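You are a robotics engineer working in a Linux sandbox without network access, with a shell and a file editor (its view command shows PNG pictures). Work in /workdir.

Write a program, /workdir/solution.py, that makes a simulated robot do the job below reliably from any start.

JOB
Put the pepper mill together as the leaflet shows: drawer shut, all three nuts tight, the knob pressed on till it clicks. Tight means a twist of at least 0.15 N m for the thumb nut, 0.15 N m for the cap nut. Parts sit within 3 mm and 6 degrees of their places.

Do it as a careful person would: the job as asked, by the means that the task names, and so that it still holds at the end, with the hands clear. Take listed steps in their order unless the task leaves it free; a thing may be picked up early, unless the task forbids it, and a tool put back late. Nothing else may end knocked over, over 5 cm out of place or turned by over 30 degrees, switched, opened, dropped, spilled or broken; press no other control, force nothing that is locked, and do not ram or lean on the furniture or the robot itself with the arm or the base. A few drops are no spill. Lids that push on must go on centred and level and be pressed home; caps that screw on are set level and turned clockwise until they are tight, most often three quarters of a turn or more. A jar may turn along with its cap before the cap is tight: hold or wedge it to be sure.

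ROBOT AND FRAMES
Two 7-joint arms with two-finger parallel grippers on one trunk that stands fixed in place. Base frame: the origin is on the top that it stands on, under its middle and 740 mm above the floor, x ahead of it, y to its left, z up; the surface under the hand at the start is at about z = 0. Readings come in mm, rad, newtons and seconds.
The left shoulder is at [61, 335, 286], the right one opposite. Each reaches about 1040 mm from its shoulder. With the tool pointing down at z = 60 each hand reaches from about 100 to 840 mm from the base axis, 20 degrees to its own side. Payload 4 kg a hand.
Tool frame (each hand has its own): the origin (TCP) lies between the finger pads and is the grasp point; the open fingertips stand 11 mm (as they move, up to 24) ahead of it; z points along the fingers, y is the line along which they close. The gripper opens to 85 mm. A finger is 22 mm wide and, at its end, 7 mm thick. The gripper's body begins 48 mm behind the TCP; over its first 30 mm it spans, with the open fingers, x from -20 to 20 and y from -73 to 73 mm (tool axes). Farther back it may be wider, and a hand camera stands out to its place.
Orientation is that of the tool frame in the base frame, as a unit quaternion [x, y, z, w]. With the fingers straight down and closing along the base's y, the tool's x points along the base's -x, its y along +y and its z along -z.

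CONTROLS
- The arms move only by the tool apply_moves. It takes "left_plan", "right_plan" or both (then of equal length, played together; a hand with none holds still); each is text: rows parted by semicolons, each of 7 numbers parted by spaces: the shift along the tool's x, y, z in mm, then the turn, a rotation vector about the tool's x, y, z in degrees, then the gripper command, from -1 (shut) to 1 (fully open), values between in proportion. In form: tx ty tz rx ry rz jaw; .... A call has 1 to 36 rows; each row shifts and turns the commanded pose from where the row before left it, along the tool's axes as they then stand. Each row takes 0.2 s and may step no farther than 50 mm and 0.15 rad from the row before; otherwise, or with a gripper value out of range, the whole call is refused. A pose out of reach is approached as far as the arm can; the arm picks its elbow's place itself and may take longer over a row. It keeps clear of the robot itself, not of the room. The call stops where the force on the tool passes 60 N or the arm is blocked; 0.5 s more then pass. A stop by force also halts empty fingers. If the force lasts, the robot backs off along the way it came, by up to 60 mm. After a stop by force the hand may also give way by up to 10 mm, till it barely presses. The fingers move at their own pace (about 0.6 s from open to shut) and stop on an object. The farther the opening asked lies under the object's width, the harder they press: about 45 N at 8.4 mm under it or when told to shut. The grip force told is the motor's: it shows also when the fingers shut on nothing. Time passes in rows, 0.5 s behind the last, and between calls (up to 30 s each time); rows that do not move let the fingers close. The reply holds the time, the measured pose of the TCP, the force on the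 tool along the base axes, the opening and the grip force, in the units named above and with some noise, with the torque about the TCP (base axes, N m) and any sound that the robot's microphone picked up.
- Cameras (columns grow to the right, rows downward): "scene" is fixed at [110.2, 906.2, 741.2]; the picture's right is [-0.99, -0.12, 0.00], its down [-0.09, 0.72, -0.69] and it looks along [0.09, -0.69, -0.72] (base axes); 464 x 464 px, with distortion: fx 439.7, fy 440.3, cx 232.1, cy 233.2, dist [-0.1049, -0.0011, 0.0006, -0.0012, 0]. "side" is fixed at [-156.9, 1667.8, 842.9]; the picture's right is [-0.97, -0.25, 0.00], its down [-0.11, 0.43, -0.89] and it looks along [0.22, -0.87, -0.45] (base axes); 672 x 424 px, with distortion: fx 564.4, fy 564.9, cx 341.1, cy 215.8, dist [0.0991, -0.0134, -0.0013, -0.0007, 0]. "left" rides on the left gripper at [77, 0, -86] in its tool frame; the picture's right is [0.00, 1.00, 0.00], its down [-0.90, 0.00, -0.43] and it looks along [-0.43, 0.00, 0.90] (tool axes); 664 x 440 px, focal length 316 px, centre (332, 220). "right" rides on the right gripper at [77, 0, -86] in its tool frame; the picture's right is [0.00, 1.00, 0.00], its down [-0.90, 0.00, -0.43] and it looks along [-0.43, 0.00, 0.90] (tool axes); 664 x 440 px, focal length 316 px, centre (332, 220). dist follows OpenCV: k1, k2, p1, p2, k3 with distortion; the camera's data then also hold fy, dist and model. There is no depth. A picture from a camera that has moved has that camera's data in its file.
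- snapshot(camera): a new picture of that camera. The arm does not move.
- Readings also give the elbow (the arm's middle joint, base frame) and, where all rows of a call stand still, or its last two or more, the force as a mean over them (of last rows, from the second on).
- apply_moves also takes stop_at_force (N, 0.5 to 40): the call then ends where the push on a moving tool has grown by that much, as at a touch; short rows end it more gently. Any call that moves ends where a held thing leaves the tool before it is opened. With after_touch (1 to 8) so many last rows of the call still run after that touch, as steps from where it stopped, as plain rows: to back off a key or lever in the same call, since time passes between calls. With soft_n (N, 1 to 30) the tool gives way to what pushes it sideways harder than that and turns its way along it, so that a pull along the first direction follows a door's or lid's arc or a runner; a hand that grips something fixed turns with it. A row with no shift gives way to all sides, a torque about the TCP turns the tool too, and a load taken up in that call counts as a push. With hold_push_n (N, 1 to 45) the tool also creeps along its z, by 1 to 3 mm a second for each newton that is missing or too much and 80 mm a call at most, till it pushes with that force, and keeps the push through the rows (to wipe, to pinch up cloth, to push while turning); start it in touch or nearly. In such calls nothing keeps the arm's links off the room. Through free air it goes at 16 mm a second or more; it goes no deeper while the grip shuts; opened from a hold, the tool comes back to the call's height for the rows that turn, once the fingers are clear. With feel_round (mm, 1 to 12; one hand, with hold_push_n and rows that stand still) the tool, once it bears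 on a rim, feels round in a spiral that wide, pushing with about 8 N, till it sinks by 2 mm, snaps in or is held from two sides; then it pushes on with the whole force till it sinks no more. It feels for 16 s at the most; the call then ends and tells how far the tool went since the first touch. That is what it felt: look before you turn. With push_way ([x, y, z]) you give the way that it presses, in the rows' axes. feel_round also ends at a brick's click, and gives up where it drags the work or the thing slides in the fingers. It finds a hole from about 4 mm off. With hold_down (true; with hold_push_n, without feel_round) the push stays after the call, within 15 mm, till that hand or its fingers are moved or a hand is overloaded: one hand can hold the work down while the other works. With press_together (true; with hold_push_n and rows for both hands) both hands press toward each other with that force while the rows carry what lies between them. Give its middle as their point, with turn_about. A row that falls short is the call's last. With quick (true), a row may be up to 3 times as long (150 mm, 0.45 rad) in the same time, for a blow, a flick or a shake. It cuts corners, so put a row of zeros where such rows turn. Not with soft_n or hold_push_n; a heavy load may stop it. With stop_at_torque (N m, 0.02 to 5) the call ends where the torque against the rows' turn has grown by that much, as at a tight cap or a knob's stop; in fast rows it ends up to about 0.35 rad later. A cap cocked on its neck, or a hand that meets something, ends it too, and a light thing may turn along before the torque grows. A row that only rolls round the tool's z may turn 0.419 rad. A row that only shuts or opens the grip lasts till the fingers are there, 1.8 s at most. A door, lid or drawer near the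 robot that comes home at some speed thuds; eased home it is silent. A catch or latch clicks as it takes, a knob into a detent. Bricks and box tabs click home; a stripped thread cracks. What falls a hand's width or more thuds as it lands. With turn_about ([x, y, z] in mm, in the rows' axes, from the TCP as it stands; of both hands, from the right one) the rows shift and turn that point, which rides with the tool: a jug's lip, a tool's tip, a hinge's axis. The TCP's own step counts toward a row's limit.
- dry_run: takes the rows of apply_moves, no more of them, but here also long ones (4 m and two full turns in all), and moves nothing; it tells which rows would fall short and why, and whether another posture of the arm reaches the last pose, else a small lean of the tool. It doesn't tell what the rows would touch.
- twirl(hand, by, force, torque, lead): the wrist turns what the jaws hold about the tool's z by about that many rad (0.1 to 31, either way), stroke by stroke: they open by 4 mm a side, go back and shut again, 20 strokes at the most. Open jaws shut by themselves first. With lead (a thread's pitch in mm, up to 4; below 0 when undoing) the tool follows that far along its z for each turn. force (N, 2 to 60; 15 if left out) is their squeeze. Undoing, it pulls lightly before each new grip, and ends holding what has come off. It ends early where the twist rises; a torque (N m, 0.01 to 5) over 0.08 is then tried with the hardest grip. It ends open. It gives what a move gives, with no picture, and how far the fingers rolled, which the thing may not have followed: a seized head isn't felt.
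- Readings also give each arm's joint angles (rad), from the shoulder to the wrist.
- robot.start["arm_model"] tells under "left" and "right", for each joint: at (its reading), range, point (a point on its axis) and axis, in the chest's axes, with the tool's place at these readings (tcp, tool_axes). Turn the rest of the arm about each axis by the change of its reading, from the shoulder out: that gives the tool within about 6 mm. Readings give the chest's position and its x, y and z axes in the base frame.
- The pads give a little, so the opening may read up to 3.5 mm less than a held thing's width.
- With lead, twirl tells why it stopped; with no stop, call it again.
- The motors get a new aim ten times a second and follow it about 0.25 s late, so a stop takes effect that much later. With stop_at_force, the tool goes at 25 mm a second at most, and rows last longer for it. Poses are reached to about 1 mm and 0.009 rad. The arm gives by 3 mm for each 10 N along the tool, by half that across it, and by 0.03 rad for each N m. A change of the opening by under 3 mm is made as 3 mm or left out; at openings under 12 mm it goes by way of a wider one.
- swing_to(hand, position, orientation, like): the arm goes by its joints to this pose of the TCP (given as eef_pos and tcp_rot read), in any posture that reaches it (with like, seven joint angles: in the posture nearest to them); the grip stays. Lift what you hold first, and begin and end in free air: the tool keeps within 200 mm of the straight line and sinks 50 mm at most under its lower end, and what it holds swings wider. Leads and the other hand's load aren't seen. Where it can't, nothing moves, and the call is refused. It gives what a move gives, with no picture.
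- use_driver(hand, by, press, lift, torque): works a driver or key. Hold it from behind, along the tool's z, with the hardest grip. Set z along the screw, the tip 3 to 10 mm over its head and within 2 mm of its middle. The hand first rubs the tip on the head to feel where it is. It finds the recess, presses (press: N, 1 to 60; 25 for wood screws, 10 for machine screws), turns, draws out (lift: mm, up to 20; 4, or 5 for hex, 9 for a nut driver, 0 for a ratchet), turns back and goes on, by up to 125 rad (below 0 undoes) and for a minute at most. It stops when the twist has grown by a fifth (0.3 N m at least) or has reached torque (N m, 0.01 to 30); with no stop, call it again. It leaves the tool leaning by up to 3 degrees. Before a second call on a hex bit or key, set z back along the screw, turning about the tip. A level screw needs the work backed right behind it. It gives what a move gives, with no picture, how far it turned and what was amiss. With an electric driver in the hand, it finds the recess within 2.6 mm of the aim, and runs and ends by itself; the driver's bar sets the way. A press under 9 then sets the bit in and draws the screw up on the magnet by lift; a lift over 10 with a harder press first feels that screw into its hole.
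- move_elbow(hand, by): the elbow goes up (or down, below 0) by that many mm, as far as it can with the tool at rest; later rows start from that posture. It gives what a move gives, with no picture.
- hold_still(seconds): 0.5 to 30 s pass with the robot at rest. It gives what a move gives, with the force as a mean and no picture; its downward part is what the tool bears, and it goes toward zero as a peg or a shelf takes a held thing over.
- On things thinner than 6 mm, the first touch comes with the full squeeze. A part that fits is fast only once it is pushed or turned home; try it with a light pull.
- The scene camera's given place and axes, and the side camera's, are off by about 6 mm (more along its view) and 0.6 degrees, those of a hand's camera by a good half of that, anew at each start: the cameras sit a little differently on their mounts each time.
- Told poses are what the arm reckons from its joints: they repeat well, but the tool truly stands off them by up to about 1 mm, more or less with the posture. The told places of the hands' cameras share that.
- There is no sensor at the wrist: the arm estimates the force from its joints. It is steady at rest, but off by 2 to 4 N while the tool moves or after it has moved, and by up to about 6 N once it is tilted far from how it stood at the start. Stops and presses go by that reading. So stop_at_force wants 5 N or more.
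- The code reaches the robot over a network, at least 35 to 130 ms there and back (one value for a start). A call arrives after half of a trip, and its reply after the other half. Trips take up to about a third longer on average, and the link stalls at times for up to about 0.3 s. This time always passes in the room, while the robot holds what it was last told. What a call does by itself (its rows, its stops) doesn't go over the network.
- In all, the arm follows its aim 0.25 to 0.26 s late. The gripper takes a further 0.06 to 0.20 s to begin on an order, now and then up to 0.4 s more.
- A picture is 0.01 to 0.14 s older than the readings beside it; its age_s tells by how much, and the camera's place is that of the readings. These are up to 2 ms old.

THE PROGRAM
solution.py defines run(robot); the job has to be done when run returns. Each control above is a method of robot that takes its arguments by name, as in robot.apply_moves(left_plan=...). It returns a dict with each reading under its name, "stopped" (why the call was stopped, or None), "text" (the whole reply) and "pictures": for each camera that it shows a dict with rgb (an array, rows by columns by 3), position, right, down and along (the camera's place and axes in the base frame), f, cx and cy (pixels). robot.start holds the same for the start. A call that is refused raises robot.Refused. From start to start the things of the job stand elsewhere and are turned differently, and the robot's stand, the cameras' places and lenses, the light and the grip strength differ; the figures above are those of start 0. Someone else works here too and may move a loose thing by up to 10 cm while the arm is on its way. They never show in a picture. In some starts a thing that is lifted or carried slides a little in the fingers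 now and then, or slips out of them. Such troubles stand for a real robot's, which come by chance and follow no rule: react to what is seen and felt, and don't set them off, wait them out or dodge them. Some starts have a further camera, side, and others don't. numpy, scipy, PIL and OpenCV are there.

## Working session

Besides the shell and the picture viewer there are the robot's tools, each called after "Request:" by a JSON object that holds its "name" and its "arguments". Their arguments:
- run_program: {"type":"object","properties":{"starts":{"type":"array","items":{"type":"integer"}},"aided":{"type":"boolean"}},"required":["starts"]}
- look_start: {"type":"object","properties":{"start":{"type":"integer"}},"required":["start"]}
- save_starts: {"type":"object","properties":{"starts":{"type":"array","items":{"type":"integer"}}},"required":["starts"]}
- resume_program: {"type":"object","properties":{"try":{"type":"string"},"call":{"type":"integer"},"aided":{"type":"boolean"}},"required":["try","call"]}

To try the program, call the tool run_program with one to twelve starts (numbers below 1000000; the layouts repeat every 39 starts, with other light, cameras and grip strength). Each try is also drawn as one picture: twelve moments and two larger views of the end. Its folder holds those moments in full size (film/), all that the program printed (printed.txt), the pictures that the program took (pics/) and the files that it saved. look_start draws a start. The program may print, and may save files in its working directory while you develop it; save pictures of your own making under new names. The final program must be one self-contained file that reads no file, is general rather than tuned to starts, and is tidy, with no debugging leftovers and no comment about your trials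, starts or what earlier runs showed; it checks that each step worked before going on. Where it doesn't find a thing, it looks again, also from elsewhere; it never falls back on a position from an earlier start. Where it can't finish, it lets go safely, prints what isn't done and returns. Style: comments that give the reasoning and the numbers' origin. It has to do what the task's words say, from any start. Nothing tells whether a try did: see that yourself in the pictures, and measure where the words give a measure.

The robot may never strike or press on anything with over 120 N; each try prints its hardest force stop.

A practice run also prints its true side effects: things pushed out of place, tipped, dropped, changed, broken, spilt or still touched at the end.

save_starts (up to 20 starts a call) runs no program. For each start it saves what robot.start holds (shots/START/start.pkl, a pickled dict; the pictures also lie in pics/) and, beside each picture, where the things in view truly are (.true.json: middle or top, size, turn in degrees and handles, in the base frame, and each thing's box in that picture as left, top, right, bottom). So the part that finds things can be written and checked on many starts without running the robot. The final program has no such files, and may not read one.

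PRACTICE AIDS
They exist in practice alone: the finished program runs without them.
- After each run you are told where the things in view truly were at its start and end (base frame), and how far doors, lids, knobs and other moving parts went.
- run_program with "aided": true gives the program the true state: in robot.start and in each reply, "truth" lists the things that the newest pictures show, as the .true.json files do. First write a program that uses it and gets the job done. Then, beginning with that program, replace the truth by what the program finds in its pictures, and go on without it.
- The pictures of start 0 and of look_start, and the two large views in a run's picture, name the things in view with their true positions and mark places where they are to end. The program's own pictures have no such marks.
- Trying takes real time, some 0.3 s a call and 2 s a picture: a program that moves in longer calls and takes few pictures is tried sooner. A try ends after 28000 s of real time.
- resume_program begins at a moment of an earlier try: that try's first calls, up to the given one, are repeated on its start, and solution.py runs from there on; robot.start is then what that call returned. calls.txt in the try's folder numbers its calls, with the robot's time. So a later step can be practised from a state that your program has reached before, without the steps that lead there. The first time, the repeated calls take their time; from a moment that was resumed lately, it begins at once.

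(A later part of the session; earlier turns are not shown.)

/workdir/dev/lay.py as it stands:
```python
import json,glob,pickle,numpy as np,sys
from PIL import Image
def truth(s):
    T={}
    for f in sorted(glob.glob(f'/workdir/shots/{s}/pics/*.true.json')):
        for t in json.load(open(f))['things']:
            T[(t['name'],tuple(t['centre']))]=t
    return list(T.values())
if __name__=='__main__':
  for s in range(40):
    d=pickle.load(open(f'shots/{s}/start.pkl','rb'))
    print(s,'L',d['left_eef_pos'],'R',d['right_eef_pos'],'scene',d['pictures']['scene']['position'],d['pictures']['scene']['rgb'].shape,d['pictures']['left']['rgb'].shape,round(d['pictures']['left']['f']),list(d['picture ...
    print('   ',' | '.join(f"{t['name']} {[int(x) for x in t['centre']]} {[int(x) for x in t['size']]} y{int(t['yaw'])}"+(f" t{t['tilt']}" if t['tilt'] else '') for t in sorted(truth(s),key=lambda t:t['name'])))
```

```bash
cd /workdir; ls runs/003_start0 runs/003_start0/pics runs/003_start0/film; head -c 1500 runs/003_start0/calls.txt; python3 - <<'E'
from PIL import Image
import glob
fs=sorted(glob.glob('runs/003_start0/pics/*right.png'))
print(fs)
ims=[Image.open(f).rotate(180) for f in fs[-7:]]
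ims[0].resize((1328,880),Image.LANCZOS).save('pics/l0.png')
M=Image.new('RGB',(664*2,440*3))
for k,i in enumerate(ims[1:]): M.paste(i,(k%2*664,k//2*440))
M.resize((1726,1716),Image.LANCZOS).save('pics/l1.png')
E
```

```text
runs/003_start0:
calls.txt
film
film.png
pics
printed.txt
solution.py

runs/003_start0/film:
00_0s.png
01_0s.png
02_6s.png
03_6s.png
04_6s.png
05_6s.png
06_13s.png
07_13s.png
08_13s.png
09_13s.png
10_17s.png
11_17s.png

runs/003_start0/pics:
000_left.json
000_left.png
000_right.json
000_right.png
000_scene.json
000_scene.png
000_side.json
000_side.png
003_right.json
003_right.png
006_right.json
006_right.png
008_right.json
008_right.png
010_right.json
010_right.png
013_right.json
013_right.png
015_right.json
015_right.png
017_right.json
017_right.png
1 1.4 s apply_moves
2 3.8 s apply_moves
3 3.9 s snapshot
4 6.3 s apply_moves
5 6.5 s snapshot
6 8.8 s apply_moves
7 9.0 s snapshot
8 10.7 s apply_moves
9 10.8 s snapshot
10 12.7 s apply_moves
11 12.8 s snapshot
12 14.9 s apply_moves
13 15.0 s snapshot
14 16.4 s apply_moves
15 16.7 s snapshot
['runs/003_start0/pics/000_right.png', 'runs/003_start0/pics/003_right.png', 'runs/003_start0/pics/006_right.png', 'runs/003_start0/pics/008_right.png', 'runs/003_start0/pics/010_right.png', 'runs/003_start0/pics/013_right.png', 'runs/003_start0/pics/015_right.png', 'runs/003_start0/pics/017_right.png']
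```

View /workdir/pics/l0.png

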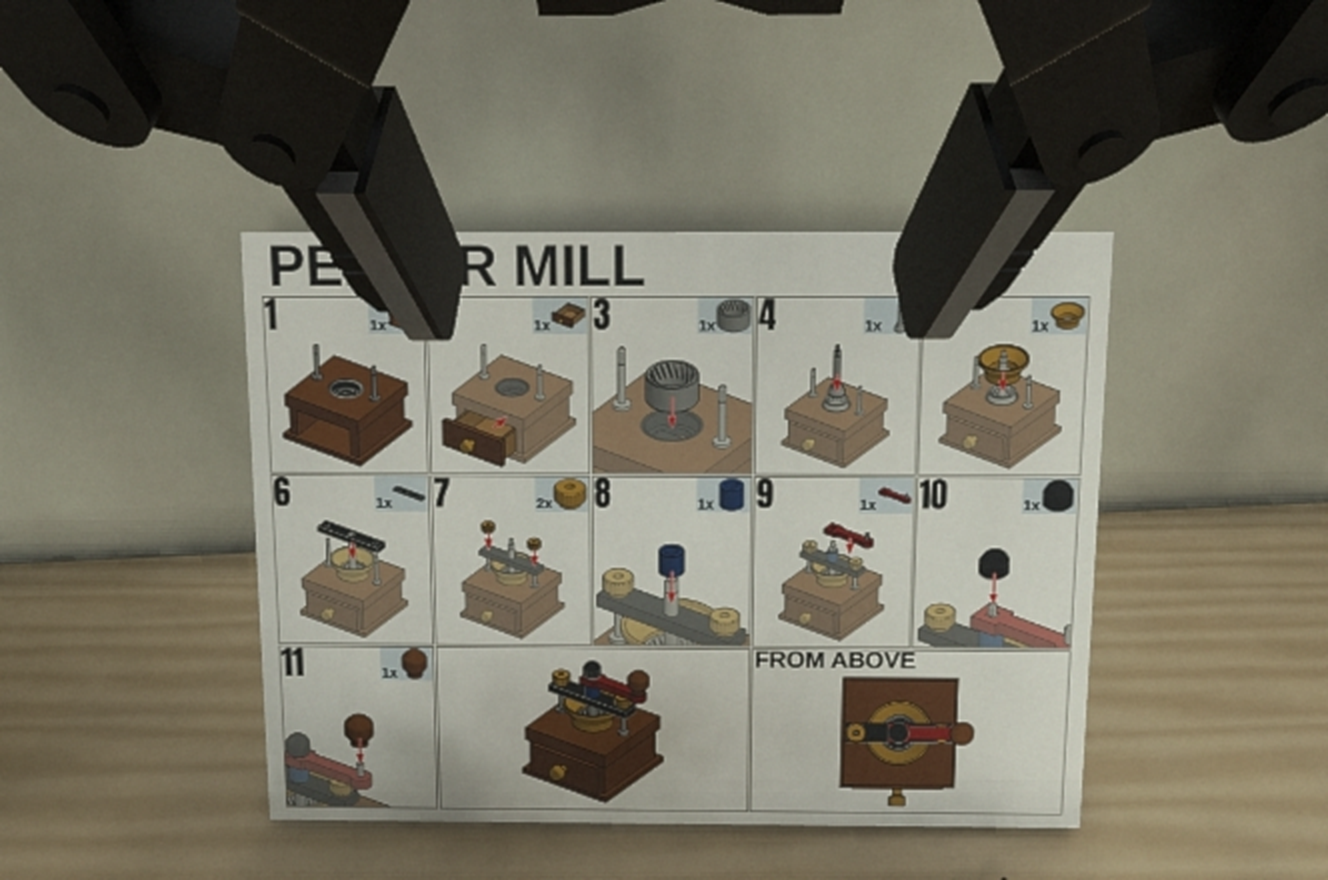

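View /workdir/pics/l1.png

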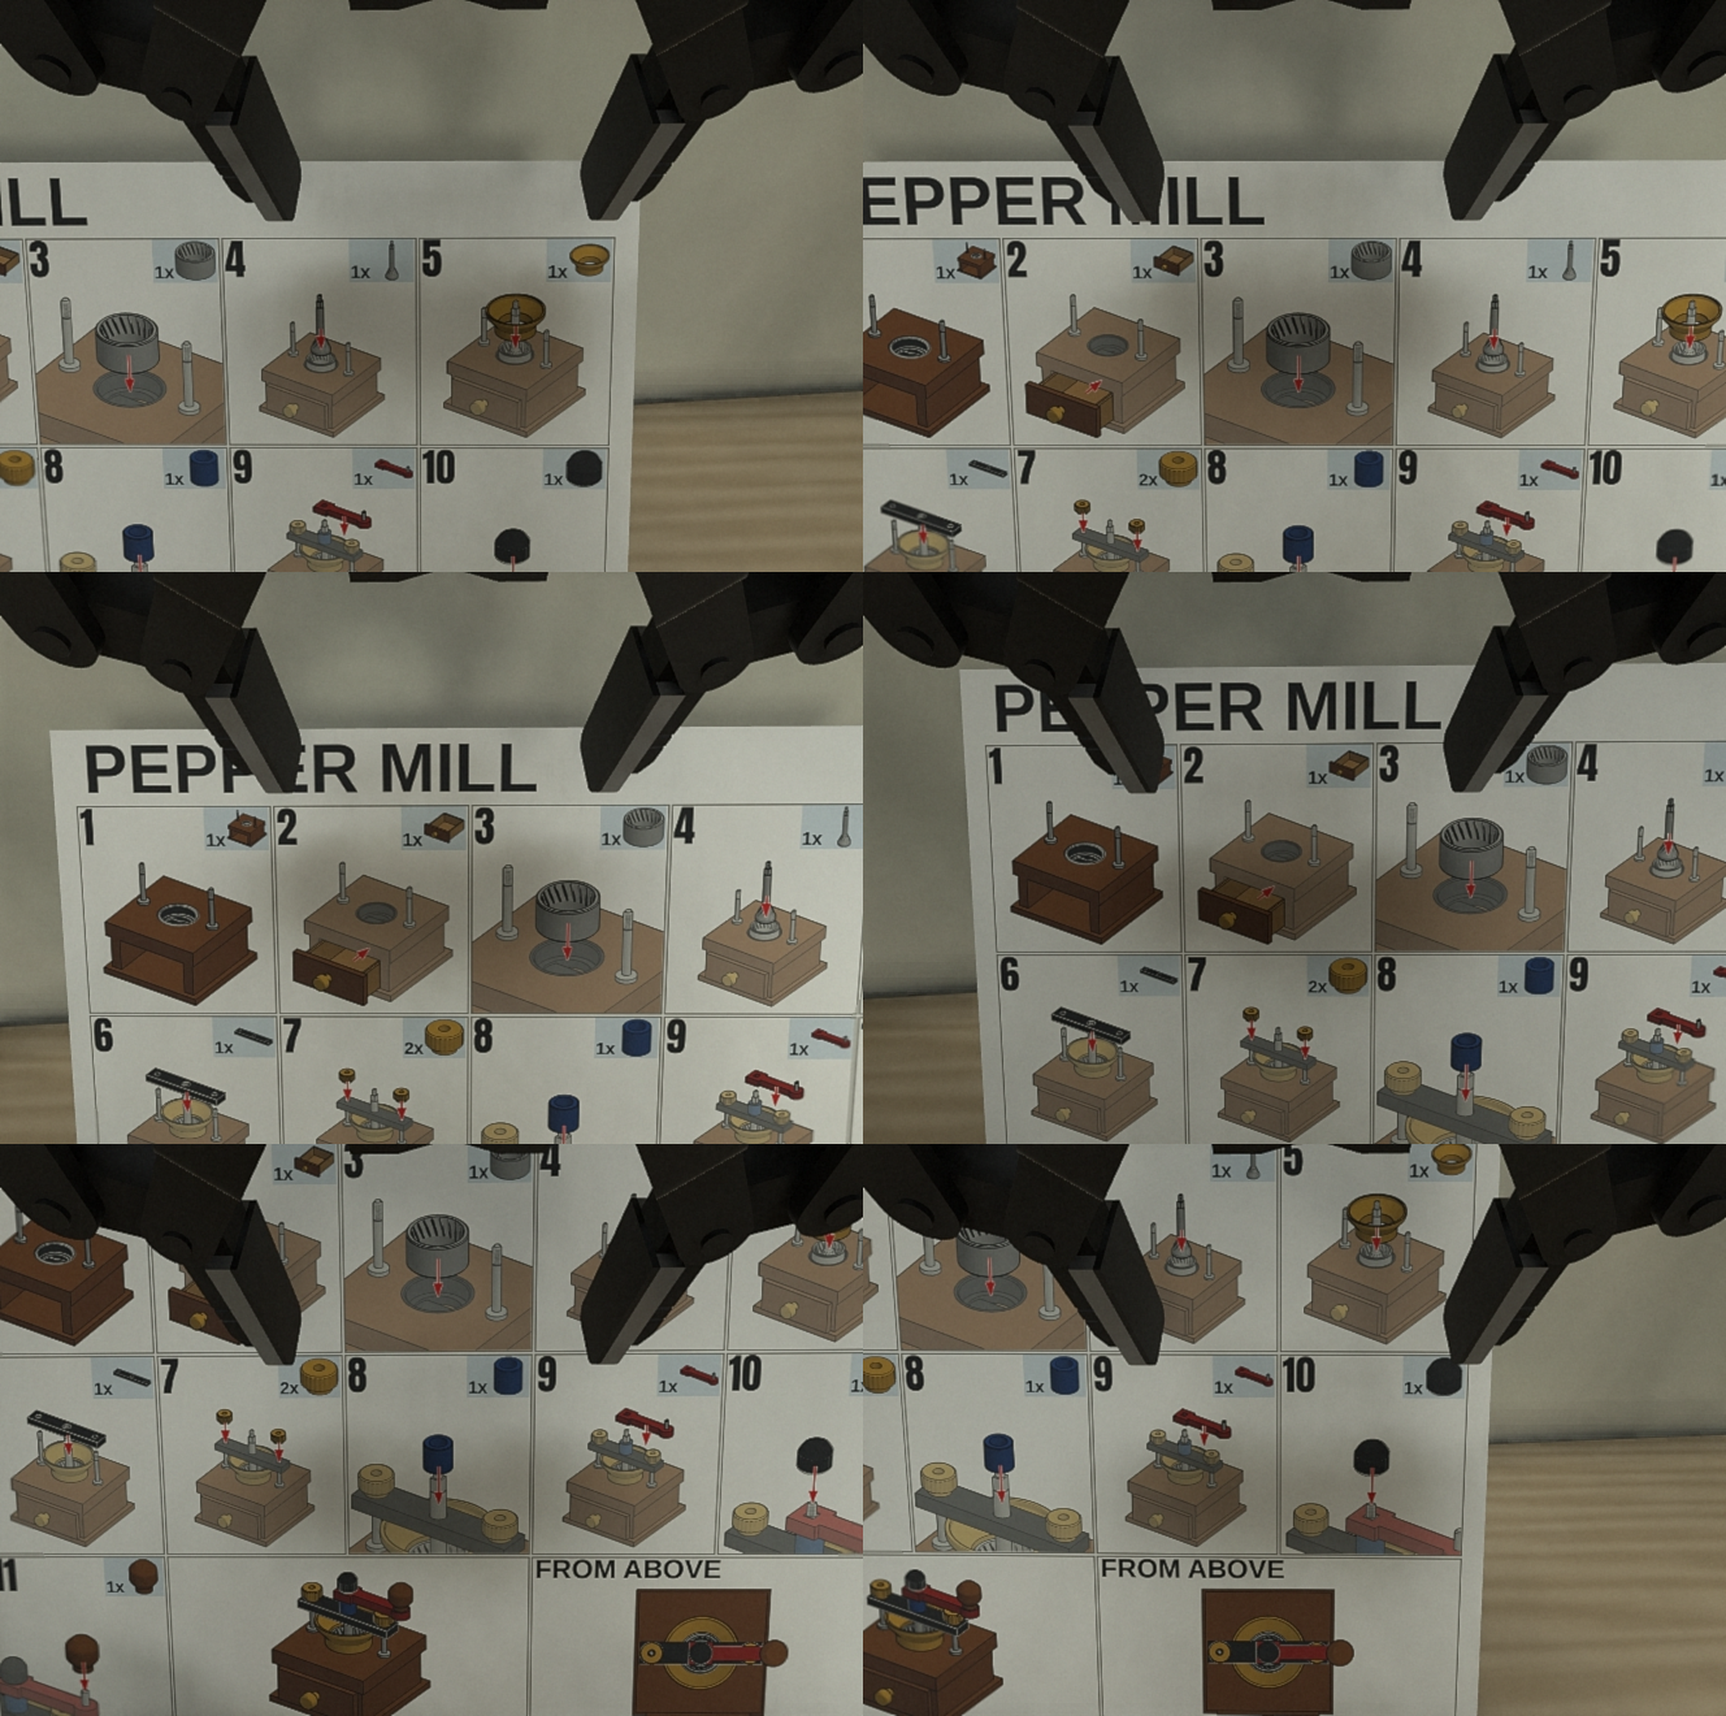

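```bash
cd /workdir; pip list 2>/dev/null | head -40; which gcc g++ cc; cat > dev/drawlay.py <<'E'
import sys; sys.path.insert(0,'/workdir/dev')
from lay import truth
import numpy as np,cv2
S=0.24;W=300;H=225
M=np.full((H*7,W*6,3),255,np.uint8)
col={'mill case':(120,60,20),'mill drawer':(200,130,50),'leaflet':(150,150,150),'crank':(255,0,0),'bridge bar':(0,0,0),'hopper':(200,180,0),'thumb nut':(230,190,0),'spacer sleeve':(0,0,255),'cap nut':(0,0,0),'wooden knob':(150,60,30),'ring burr':(100,100,100),'burr shaft':(0,160,160)}
for s in range(39):
    im=np.full((H,W,3),255,np.uint8)
    P=lambda p:(int(W/2-p[1]*S),int(H-35-p[0]*S))
    for b in [(60,330),(60,-330)]:
        cv2.circle(im,P(b),int(46*S),(0,150,0),-1);cv2.circle(im,P(b),int(250*S),(180,230,180),1);cv2.circle(im,P(b),int(720*S),(180,230,180),1)
    cv2.circle(im,P((0,0)),int(50*S),(0,0,120),1)
    for t in truth(s):
        c=np.array(t['centre'][:2]);a=np.radians(t['yaw']);R=np.array([[np.cos(a),-np.sin(a)],[np.sin(a),np.cos(a)]]);sx,sy=np.array(t['size'][:2])/2
        if sx==sy and sx<50: cv2.circle(im,P(c),int(sx*S+.5),col[t['name']],-1)
        else: cv2.fillPoly(im,[np.array([P(c+R@q) for q in [(sx,sy),(-sx,sy),(-sx,-sy),(sx,-sy)]])],col.get(t['name'],(255,0,255)))
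        if t['name']=='mill case': cv2.polylines(im,[np.array([P(c+R@q) for q in [(49,-62),(-49,-62),(-49,-190),(49,-190)]])],True,(255,0,255))
    cv2.putText(im,str(s),(3,15),0,.5,(0,0,0));cv2.rectangle(im,(0,0),(W-1,H-1),(0,0,0))
    M[s//6*H:s//6*H+H,s%6*W:s%6*W+W]=im
cv2.imwrite('pics/lay.png',M[...,::-1])
E
python3 dev/drawlay.py
```

```text
which: no gcc in (/usr/local/sbin:/usr/local/bin:/usr/sbin:/usr/bin:/sbin:/bin)
which: no g++ in (/usr/local/sbin:/usr/local/bin:/usr/sbin:/usr/bin:/sbin:/bin)
which: no cc in (/usr/local/sbin:/usr/local/bin:/usr/sbin:/usr/bin:/sbin:/bin)
```

View /workdir/pics/lay.png

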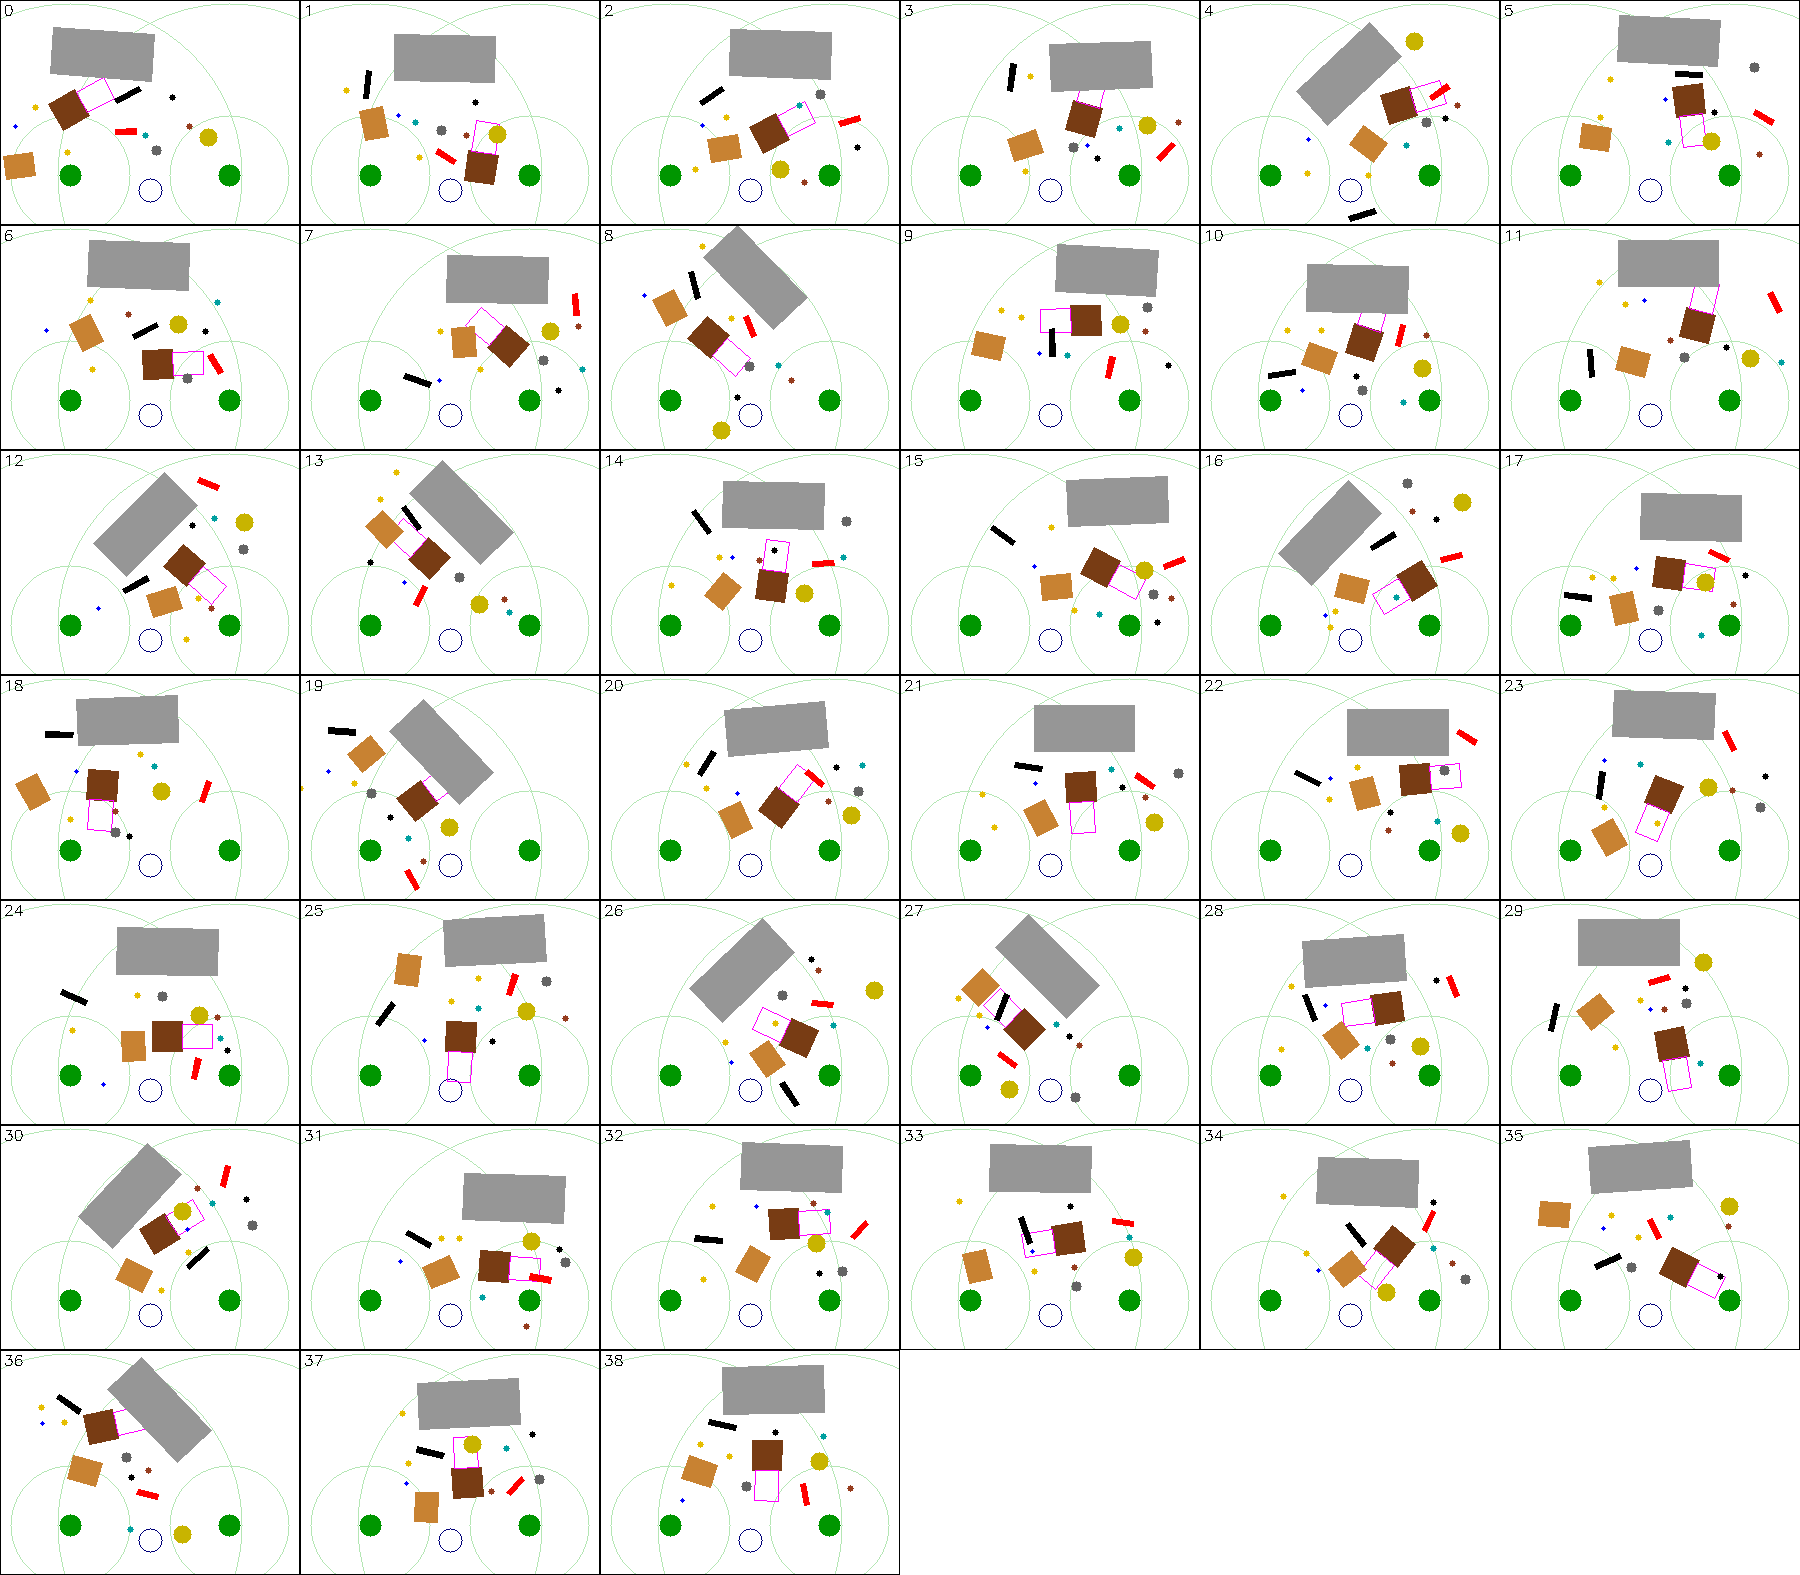

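```bash
cd /workdir; cat > dev/base0.py <<'E'
import numpy as np, pickle, time, os
from scipy.spatial.transform import Rotation as Rot
def down(yaw,tilt=0,about='y'):
    # yaw: heading of tool x (camera side)
    return Rot.from_euler('z',yaw+180,degrees=True)*Rot.from_quat([0,1,0,0])*Rot.from_euler(about,tilt,degrees=True)
class B:
    def __init__(s,robot):
        s.r=robot;s.st=robot.start;s.log=[];s.pics=[]
        s.jaw={h:(1 if s.st[h+'_grasp_force']<3 else -1) for h in('left','right')}
        s.truth=robot.start.get('truth')
    def pose(s,h): return np.array(s.st[h+'_eef_pos']),Rot.from_quat(s.st[h+'_tcp_rot'])
    def call(s,name,h=None,**k):
        t=time.time();r=getattr(s.r,name)(**k)
        if 'time_s' in r: s.st=r
        s.log.append((name,k,{a:b for a,b in r.items() if a!='pictures'},time.time()-t))
        std=('time_s','left_','right_','chest','left joints','right joints')
        ex=[l for l in r['text'].split('\n') if not l.startswith(std) and l!='taken']
        if ex: print(len(s.log),name,ex)
        return r
    def show(s,h,tag=''):
        r=s.st;print(len(s.log),tag,h,r[h+'_eef_pos'],'F',r[h+'_ft_force'],'T',r[h+'_wrist_torque'],'w',r[h+'_width'],'g',r[h+'_grasp_force'])
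    def go(s,h,p=None,R=None,w=None,step=40,**k):
        p0,R0=s.pose(h)
        p=p0 if p is None else np.array(p,float);R=R0 if R is None else R
        if w is not None: s.jaw[h]=w/42.5-1
        rv=(R0.inv()*R).as_rotvec()
        n=int(max(np.linalg.norm(p-p0)/step,np.linalg.norm(rv)/0.14))+1
        rows=[]
        for i in range(n):
            Ri=R0*Rot.from_rotvec(rv*i/n)
            rows.append(' '.join('%.4f'%x for x in [*Ri.inv().apply((p-p0)/n),*np.degrees(rv/n),s.jaw[h]]))
        for i in range(0,n,36):
            r=s.call('apply_moves',**{h+'_plan':';'.join(rows[i:i+36])},**k)
            if r['stopped']: break
        return r
    def still(s,h,n=4,**k):
        return s.call('apply_moves',**{h+'_plan':';'.join(['0 0 0 0 0 0 %.4f'%s.jaw[h]]*n)},**k)
    def swing(s,h,p,R,**k):
        return s.call('swing_to',hand=h,position=list(map(float,p)),orientation=list(map(float,R.as_quat())),**k)
    def snap(s,h,tag=''):
        r=s.call('snapshot',camera=h);P=dict(r['pictures'][h]);P['tag']=tag;P['hand']=h;P['truth']=r.get('truth')
        P['state']={a:b for a,b in s.st.items() if a not in('pictures','text','truth')}
        s.pics.append(P);return P
    def thing(s,name,k=0,T=None):
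        T=T or s.truth
        T=T['things'] if isinstance(T,dict) else T
        return [t for t in T if t['name']==name][k]
    def save(s):
        pickle.dump((s.log,s.pics),open('log.pkl','wb'))
def run(robot):
    b=B(robot)
    try: main(b)
    finally: b.save()
E
cat > dev/t1.py <<'E'
def main(b):
    print(os.getcwd(),os.path.exists('/workdir/dev'),str(b.truth)[:300])
    def view(h,c,yaw,tilt,d,tag,ang=20):
        R=down(yaw,tilt)
        ray=R.apply([-np.sin(np.radians(ang)),0,np.cos(np.radians(ang))])
        p=np.array(c)-ray*d-R.apply([77,0,-86])
        p0,R0=b.pose(h)
        if np.linalg.norm((p-p0)[:2])>120:
            b.go(h,[*p0[:2],200]);b.go(h,[*p[:2],200],R)
        b.go(h,p,R);b.snap(h,tag)
    b.go('left',[400,450,340])
    for h,names in [('right',['burr shaft','hopper','wooden knob','crank','cap nut','mill case']),('left',['ring burr','thumb nut','bridge bar','mill drawer','spacer sleeve'])]:
        for n in names:
            t=b.thing(n);c=np.array(t['centre']);top=t['foot_top_z'][1]
            big=n.startswith('mill')
            d=200 if big else 150 if n=='burr shaft' else 125
            p0,R0=b.pose(h);b.go(h,[*p0[:2],200])
            view(h,[c[0],c[1],top],180,0,125,n+' top',0)
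            if n in('wooden knob','crank'): continue
            view(h,c,180,-25,d,n+' 45',20)
            view(h,c,180,-45,d+30,n+' 65',20)
        p0,R0=b.pose(h);b.go(h,[*p0[:2],250])
        b.go(h,[400,-450 if h=='right' else 450,340],down(180))
E
python3 - <<'E'
import sys;sys.path.insert(0,'dev')
from lay import truth
for s in (29,23,35):
  print(s,[(t['name'],t['centre'][:2]) for t in truth(s)])
E
```

```text
29 [('mill case', [191.0, -91.0]), ('mill drawer', [327.0, 228.0]), ('ring burr', [362.0, -152.0]), ('burr shaft', [111.0, -211.0]), ('hopper', [530.0, -223.0]), ('bridge bar', [303.0, 401.0]), ('spacer sleeve', [336.0, -1.0]), ('crank', [458.0, -39.0]), ('thumb nut', [178.0, 143.0]), ('thumb nut', [373.0, 39.0]), ('cap nut', [421.0, -148.0]), ('wooden knob', [334.0, -62.0]), ('leaflet', [614.0, 86.0])]
23 [('mill case', [294.0, -57.0]), ('mill drawer', [114.0, 169.0]), ('ring burr', [239.0, -459.0]), ('burr shaft', [420.0, 39.0]), ('hopper', [324.0, -243.0]), ('bridge bar', [332.0, 205.0]), ('spacer sleeve', [435.0, 191.0]), ('crank', [517.0, -332.0]), ('thumb nut', [172.0, -33.0]), ('thumb nut', [241.0, 189.0]), ('cap nut', [370.0, -483.0]), ('wooden knob', [312.0, -344.0]), ('leaflet', [625.0, -59.0])]
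35 [('mill case', [198.0, -122.0]), ('mill drawer', [419.0, 398.0]), ('ring burr', [197.0, 76.0]), ('burr shaft', [408.0, -86.0]), ('hopper', [453.0, -333.0]), ('bridge bar', [222.0, 176.0]), ('spacer sleeve', [360.0, 193.0]), ('crank', [359.0, -19.0]), ('thumb nut', [415.0, 159.0]), ('thumb nut', [325.0, 48.0]), ('cap nut', [160.0, -292.0]), ('wooden knob', [368.0, -327.0]), ('leaflet', [616.0, 39.0])]
```

```bash
cd /workdir; cat > dev/t1.py <<'E'
def main(b):
    print(os.getcwd(),os.path.exists('/workdir/dev'),str(b.truth)[:100])
    s29=b.thing('mill case')['centre'][0]<200
    names=['ring burr','hopper','spacer sleeve','crank','thumb nut','cap nut','wooden knob'] if s29 else ['burr shaft','bridge bar']
    O=np.array([330,-150,280.])
    RL=Rot.from_matrix(np.array([[0,0,1],[-1,0,0],[0,-1,0]]).T)
    b.go('left',[380,420,340])
    b.swing('left',[380,200,330],RL)
    h='right'
    for n in names:
        t=b.thing(n,1 if n=='thumb nut' else 0);c=np.array(t['centre']);top=t['foot_top_z'][1]
        yaw=180
        if n in('crank','bridge bar'): yaw=(t['yaw']-120)%180+120
        if n=='bridge bar': b.go('left',[380,420,400])
        b.go(h,[c[0],c[1],220],down(yaw),w=85)
        R=down(yaw)
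        b.go(h,np.array([c[0],c[1],top+115])-R.apply([77,0,-86]));b.snap(h,n+' top')
        b.go(h,[c[0],c[1],top+45],w=min(85,t['size'][1]+20));b.snap(h,n+' pre')
        b.go(h,[c[0],c[1],max(26,top+10)],step=15)
        b.go(h,w=0);b.show(h,n)
        b.go(h,[c[0],c[1],200]);b.go(h,O+[0,0,45 if n=='burr shaft' else 22],down(270));b.snap(h,n+' held')
        d=110 if n in('burr shaft','hopper','crank','bridge bar') else 70
        RL2=RL*Rot.from_euler('y',15,degrees=True)
        pl=O+[0,d,0]-RL2.apply([77,0,-86])
        b.go('left',[380,100,pl[2]],RL2,w=85)
        b.go('left',pl);b.snap('left',n+' side');b.show('left')
        b.go('left',pl+[0,60,0])
        b.go(h,O+[0,-20,0],down(270,-70))
        b.go('left',pl+[0,50 if n=='burr shaft' else 0,-10]);b.snap('left',n+' under');b.show(h)
        b.go('left',[380,200,pl[2]])
        b.go(h,O,down(270));b.go(h,[c[0],c[1],200],down(yaw));b.go(h,[c[0],c[1],max(26,top+10)+.5],step=20);b.go(h,w=min(85,t['size'][1]+20));b.go(h,[c[0],c[1],220])
E
cat dev/base0.py dev/t1.py > solution.py
```

```text
(no output)
```

Request:
{"name": "run_program", "arguments": {"starts": [29,23], "aided": true}}

```text
start 29: the program ran to its end; ended at 228 s after 163 calls; force stops 0; side effects: none; picture: runs/004_start29/film.png
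truly, at the start (base frame, mm): mill case middle [191.0, -91.0, 61.0], turned -80.0 degrees; mill drawer middle [327.0, 228.0, 20.0], turned -141.0 degrees; ring burr middle [362.0, -152.0, 11.0], turned -162.0 degrees; burr shaft middle [111.0, -211.0, 46.0], turned -146.0 degrees; hopper middle [530.0, -223.0, 15.0], turned 158.0 degrees; bridge bar middle [303.0, 401.0, 5.0], turned -12.0 degrees; spacer sleeve middle [336.0, -1.0, 9.0], turned 123.0 degrees; crank middle [458.0, -39.0, 12.0], turned -73.0 degrees; thumb nut middle [178.0, 143.0, 7.0], turned 96.0 degrees; thumb nut middle [373.0, 39.0, 7.0], turned -5.0 degrees; cap nut middle [421.0, -148.0, 10.0], turned 110.0 degrees; wooden knob middle [334.0, -62.0, 15.0], turned 81.0 degrees; leaflet middle [614.0, 86.0, 133.0], turned -90.0 degrees
truly, at the end (base frame, mm): mill case middle [191.0, -91.0, 61.0], turned -80.0 degrees; mill drawer middle [327.0, 228.0, 20.0], turned -141.0 degrees; ring burr middle [362.0, -152.0, 11.0], turned -161.0 degrees; burr shaft middle [111.0, -211.0, 46.0], turned -146.0 degrees; hopper middle [529.0, -223.0, 15.0], turned 158.0 degrees; bridge bar middle [303.0, 401.0, 5.0], turned -12.0 degrees; spacer sleeve middle [336.0, -1.0, 9.0], turned 123.0 degrees; crank middle [458.0, -39.0, 12.0], turned -73.0 degrees; thumb nut middle [178.0, 143.0, 7.0], turned 96.0 degrees; thumb nut middle [373.0, 39.0, 7.0], turned -5.0 degrees; cap nut middle [367.0, -224.0, 10.0], turned 110.0 degrees; wooden knob middle [334.0, -62.0, 15.0], turned 81.0 degrees; leaflet middle [614.0, 86.0, 133.0], turned -90.0 degrees
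far: 134 N', 'stops so far: 18']
146 apply_moves ['right hand out of reach, approached as far as the arm can: row 2 (row 2: joint 1 at its end (1 is at the shoulder); short by 12.0 mm and 0.0 rad)', 'hardest press of base, trunk or arm so far: 134 N', 'stops so far: 18']
147 apply_moves ['hardest press of base, trunk or arm so far: 134 N', 'stops so far: 18']
147 wooden knob right [335.5, -62.6, 63.5] F [-0.5, 1.4, 1.6] T [-0.21, 0.05, 0.29] w 0.0 g 14.8
148 apply_moves ['hardest press of base, trunk or arm so far: 134 N', 'stops so far: 18']
149 apply_moves ['hardest press of base, trunk or arm so far: 134 N', 'stops so far: 18']
151 apply_moves ['hardest press of base, trunk or arm so far: 134 N', 'stops so far: 18']
152 apply_moves ['the left upper arm leant on something, up to 46 N', 'hardest press of base, trunk or arm so far: 134 N', 'stops so far: 19', 'stopped in row 6 (left hand): the arm was blocked (upper arm on something outside); the commanded pose is now the measured one']
153  left [354.1, -65.1, 227.6] F [-9.3, -2.0, 4.4] T [0.46, 0.29, 1.2] w 85.2 g 0.1
154 apply_moves ['the left upper arm leant on something, up to 53 N', 'hardest press of base, trunk or arm so far: 134 N', 'stops so far: 20', 'stopped in row 2 (left hand): the arm was blocked (upper arm on something outside); the commanded pose is now the measured one']
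155 apply_moves ['hardest press of base, trunk or arm so far: 134 N', 'stops so far: 20']
156 apply_moves ['the left upper arm leant on something, up to 50 N', 'hardest press of base, trunk or arm so far: 134 N', 'stops so far: 21', 'stopped in row 2 (left hand): the arm was blocked (upper arm on something outside); the commanded pose is now the measured one']
157  right [329.4, -170.1, 280.6] F [1.4, -3.1, 1.1] T [0.15, -0.02, 0.47] w 0.0 g 14.9
158 apply_moves ['hardest press of base, trunk or arm so far: 134 N', 'stops so far: 21']
159 apply_moves ['hardest press of base, trunk or arm so far: 134 N', 'stops so far: 21']
160 apply_moves ['hardest press of base, trunk or arm so far: 134 N', 'stops so far: 21']
161 apply_moves ['right hand out of reach, approached as far as the arm can: row 8 (row 8: joint 1 at its end (1 is at the shoulder); short by 10.0 mm and 0.0 rad)', 'hardest press of base, trunk or arm so far: 134 N', 'stops so far: 21']
162 apply_moves ['hardest press of base, trunk or arm so far: 134 N', 'stops so far: 21']
163 apply_moves ['hardest press of base, trunk or arm so far: 134 N', 'stops so far: 21']

start 23: the program ran to its end; ended at 69 s after 49 calls; force stops 0; side effects: none; picture: runs/004_start23/film.png
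truly, at the start (base frame, mm): mill case middle [294.0, -57.0, 61.0], turned -112.0 degrees; mill drawer middle [114.0, 169.0, 20.0], turned 120.0 degrees; ring burr middle [239.0, -459.0, 11.0], turned -156.0 degrees; burr shaft middle [420.0, 39.0, 46.0], turned 82.0 degrees; hopper middle [324.0, -243.0, 15.0], turned -137.0 degrees; bridge bar middle [332.0, 205.0, 5.0], turned -7.0 degrees; spacer sleeve middle [435.0, 191.0, 9.0], turned -31.0 degrees; crank middle [517.0, -332.0, 12.0], turned 24.0 degrees; thumb nut middle [172.0, -33.0, 7.0], turned -72.0 degrees; thumb nut middle [241.0, 189.0, 7.0], turned -131.0 degrees; cap nut middle [370.0, -483.0, 10.0], turned 23.0 degrees; wooden knob middle [312.0, -344.0, 15.0], turned -142.0 degrees; leaflet middle [625.0, -59.0, 133.0], turned -92.0 degrees
truly, at the end (base frame, mm): mill case middle [294.0, -57.0, 61.0], turned -112.0 degrees; mill drawer middle [114.0, 169.0, 20.0], turned 120.0 degrees; ring burr middle [239.0, -459.0, 11.0], turned -156.0 degrees; burr shaft middle [420.0, 38.0, 46.0], turned 90.0 degrees; hopper middle [324.0, -243.0, 15.0], turned -137.0 degrees; bridge bar middle [334.0, 186.0, 5.0], turned -27.0 degrees; spacer sleeve middle [435.0, 191.0, 9.0], turned -31.0 degrees; crank middle [517.0, -332.0, 12.0], turned 24.0 degrees; thumb nut middle [172.0, -33.0, 7.0], turned -72.0 degrees; thumb nut middle [241.0, 189.0, 7.0], turned -131.0 degrees; cap nut middle [370.0, -483.0, 10.0], turned 23.0 degrees; wooden knob middle [312.0, -344.0, 15.0], turned -142.0 degrees; leaflet middle [625.0, -59.0, 133.0], turned -92.0 degrees
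or arm so far: 71 N', 'stops so far: 3']
28 apply_moves ['hardest press of base, trunk or arm so far: 71 N', 'stops so far: 3']
30 apply_moves ['hardest press of base, trunk or arm so far: 71 N', 'stops so far: 3']
32 apply_moves ['hardest press of base, trunk or arm so far: 71 N', 'stops so far: 3']
33 apply_moves ['hardest press of base, trunk or arm so far: 71 N', 'stops so far: 3']
33 bridge bar right [332.1, 205.5, 26.4] F [-1.1, -0.2, 0.4] T [-0.07, -0.27, 0.13] w 22.0 g 32.5
34 apply_moves ['hardest press of base, trunk or arm so far: 71 N', 'stops so far: 3']
35 apply_moves ['hardest press of base, trunk or arm so far: 71 N', 'stops so far: 3']
37 apply_moves ['hardest press of base, trunk or arm so far: 71 N', 'stops so far: 3']
38 apply_moves ['the left upper arm leant on something, up to 24 N', 'hardest press of base, trunk or arm so far: 71 N', 'stops so far: 4', 'stopped in row 6 (left hand): the arm was blocked; the commanded pose is now the measured one']
39  left [347.1, -60.5, 227.6] F [-0.8, 2.0, 2.6] T [0.15, -0.18, -0.02] w 85.1 g 0.0
40 apply_moves ['the left upper arm leant on something, up to 68 N', 'hardest press of base, trunk or arm so far: 71 N', 'stops so far: 5', 'stopped in row 1 (left hand): the arm was blocked (upper arm on something outside); the commanded pose is now the measured one']
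41 apply_moves ['the left upper arm leant on something, up to 12 N', 'hardest press of base, trunk or arm so far: 71 N', 'stops so far: 5']
42 apply_moves ['the left upper arm leant on something, up to 60 N', 'hardest press of base, trunk or arm so far: 71 N', 'stops so far: 6', 'stopped in row 2 (left hand): the arm was blocked (upper arm on something outside); the commanded pose is now the measured one']
43  right [330.0, -170.2, 280.2] F [-2.2, -1.3, -1.9] T [-0.16, 0.08, -0.36] w 22.0 g 32.3
44 apply_moves ['hardest press of base, trunk or arm so far: 71 N', 'stops so far: 6']
45 apply_moves ['hardest press of base, trunk or arm so far: 71 N', 'stops so far: 6']
46 apply_moves ['hardest press of base, trunk or arm so far: 71 N', 'stops so far: 6']
47 apply_moves ['hardest press of base, trunk or arm so far: 71 N', 'stops so far: 7', 'stopped in row 5 (left hand): the arm was blocked (hand on the other arm); the commanded pose is now the measured one']
48 apply_moves ['heard: thud', 'hardest press of base, trunk or arm so far: 71 N', 'stops so far: 7']
49 apply_moves ['hardest press of base, trunk or arm so far: 71 N', 'stops so far: 7']
```

```bash
cd /workdir; ls runs
```

```text
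003_start0
004_start23
004_start29
```

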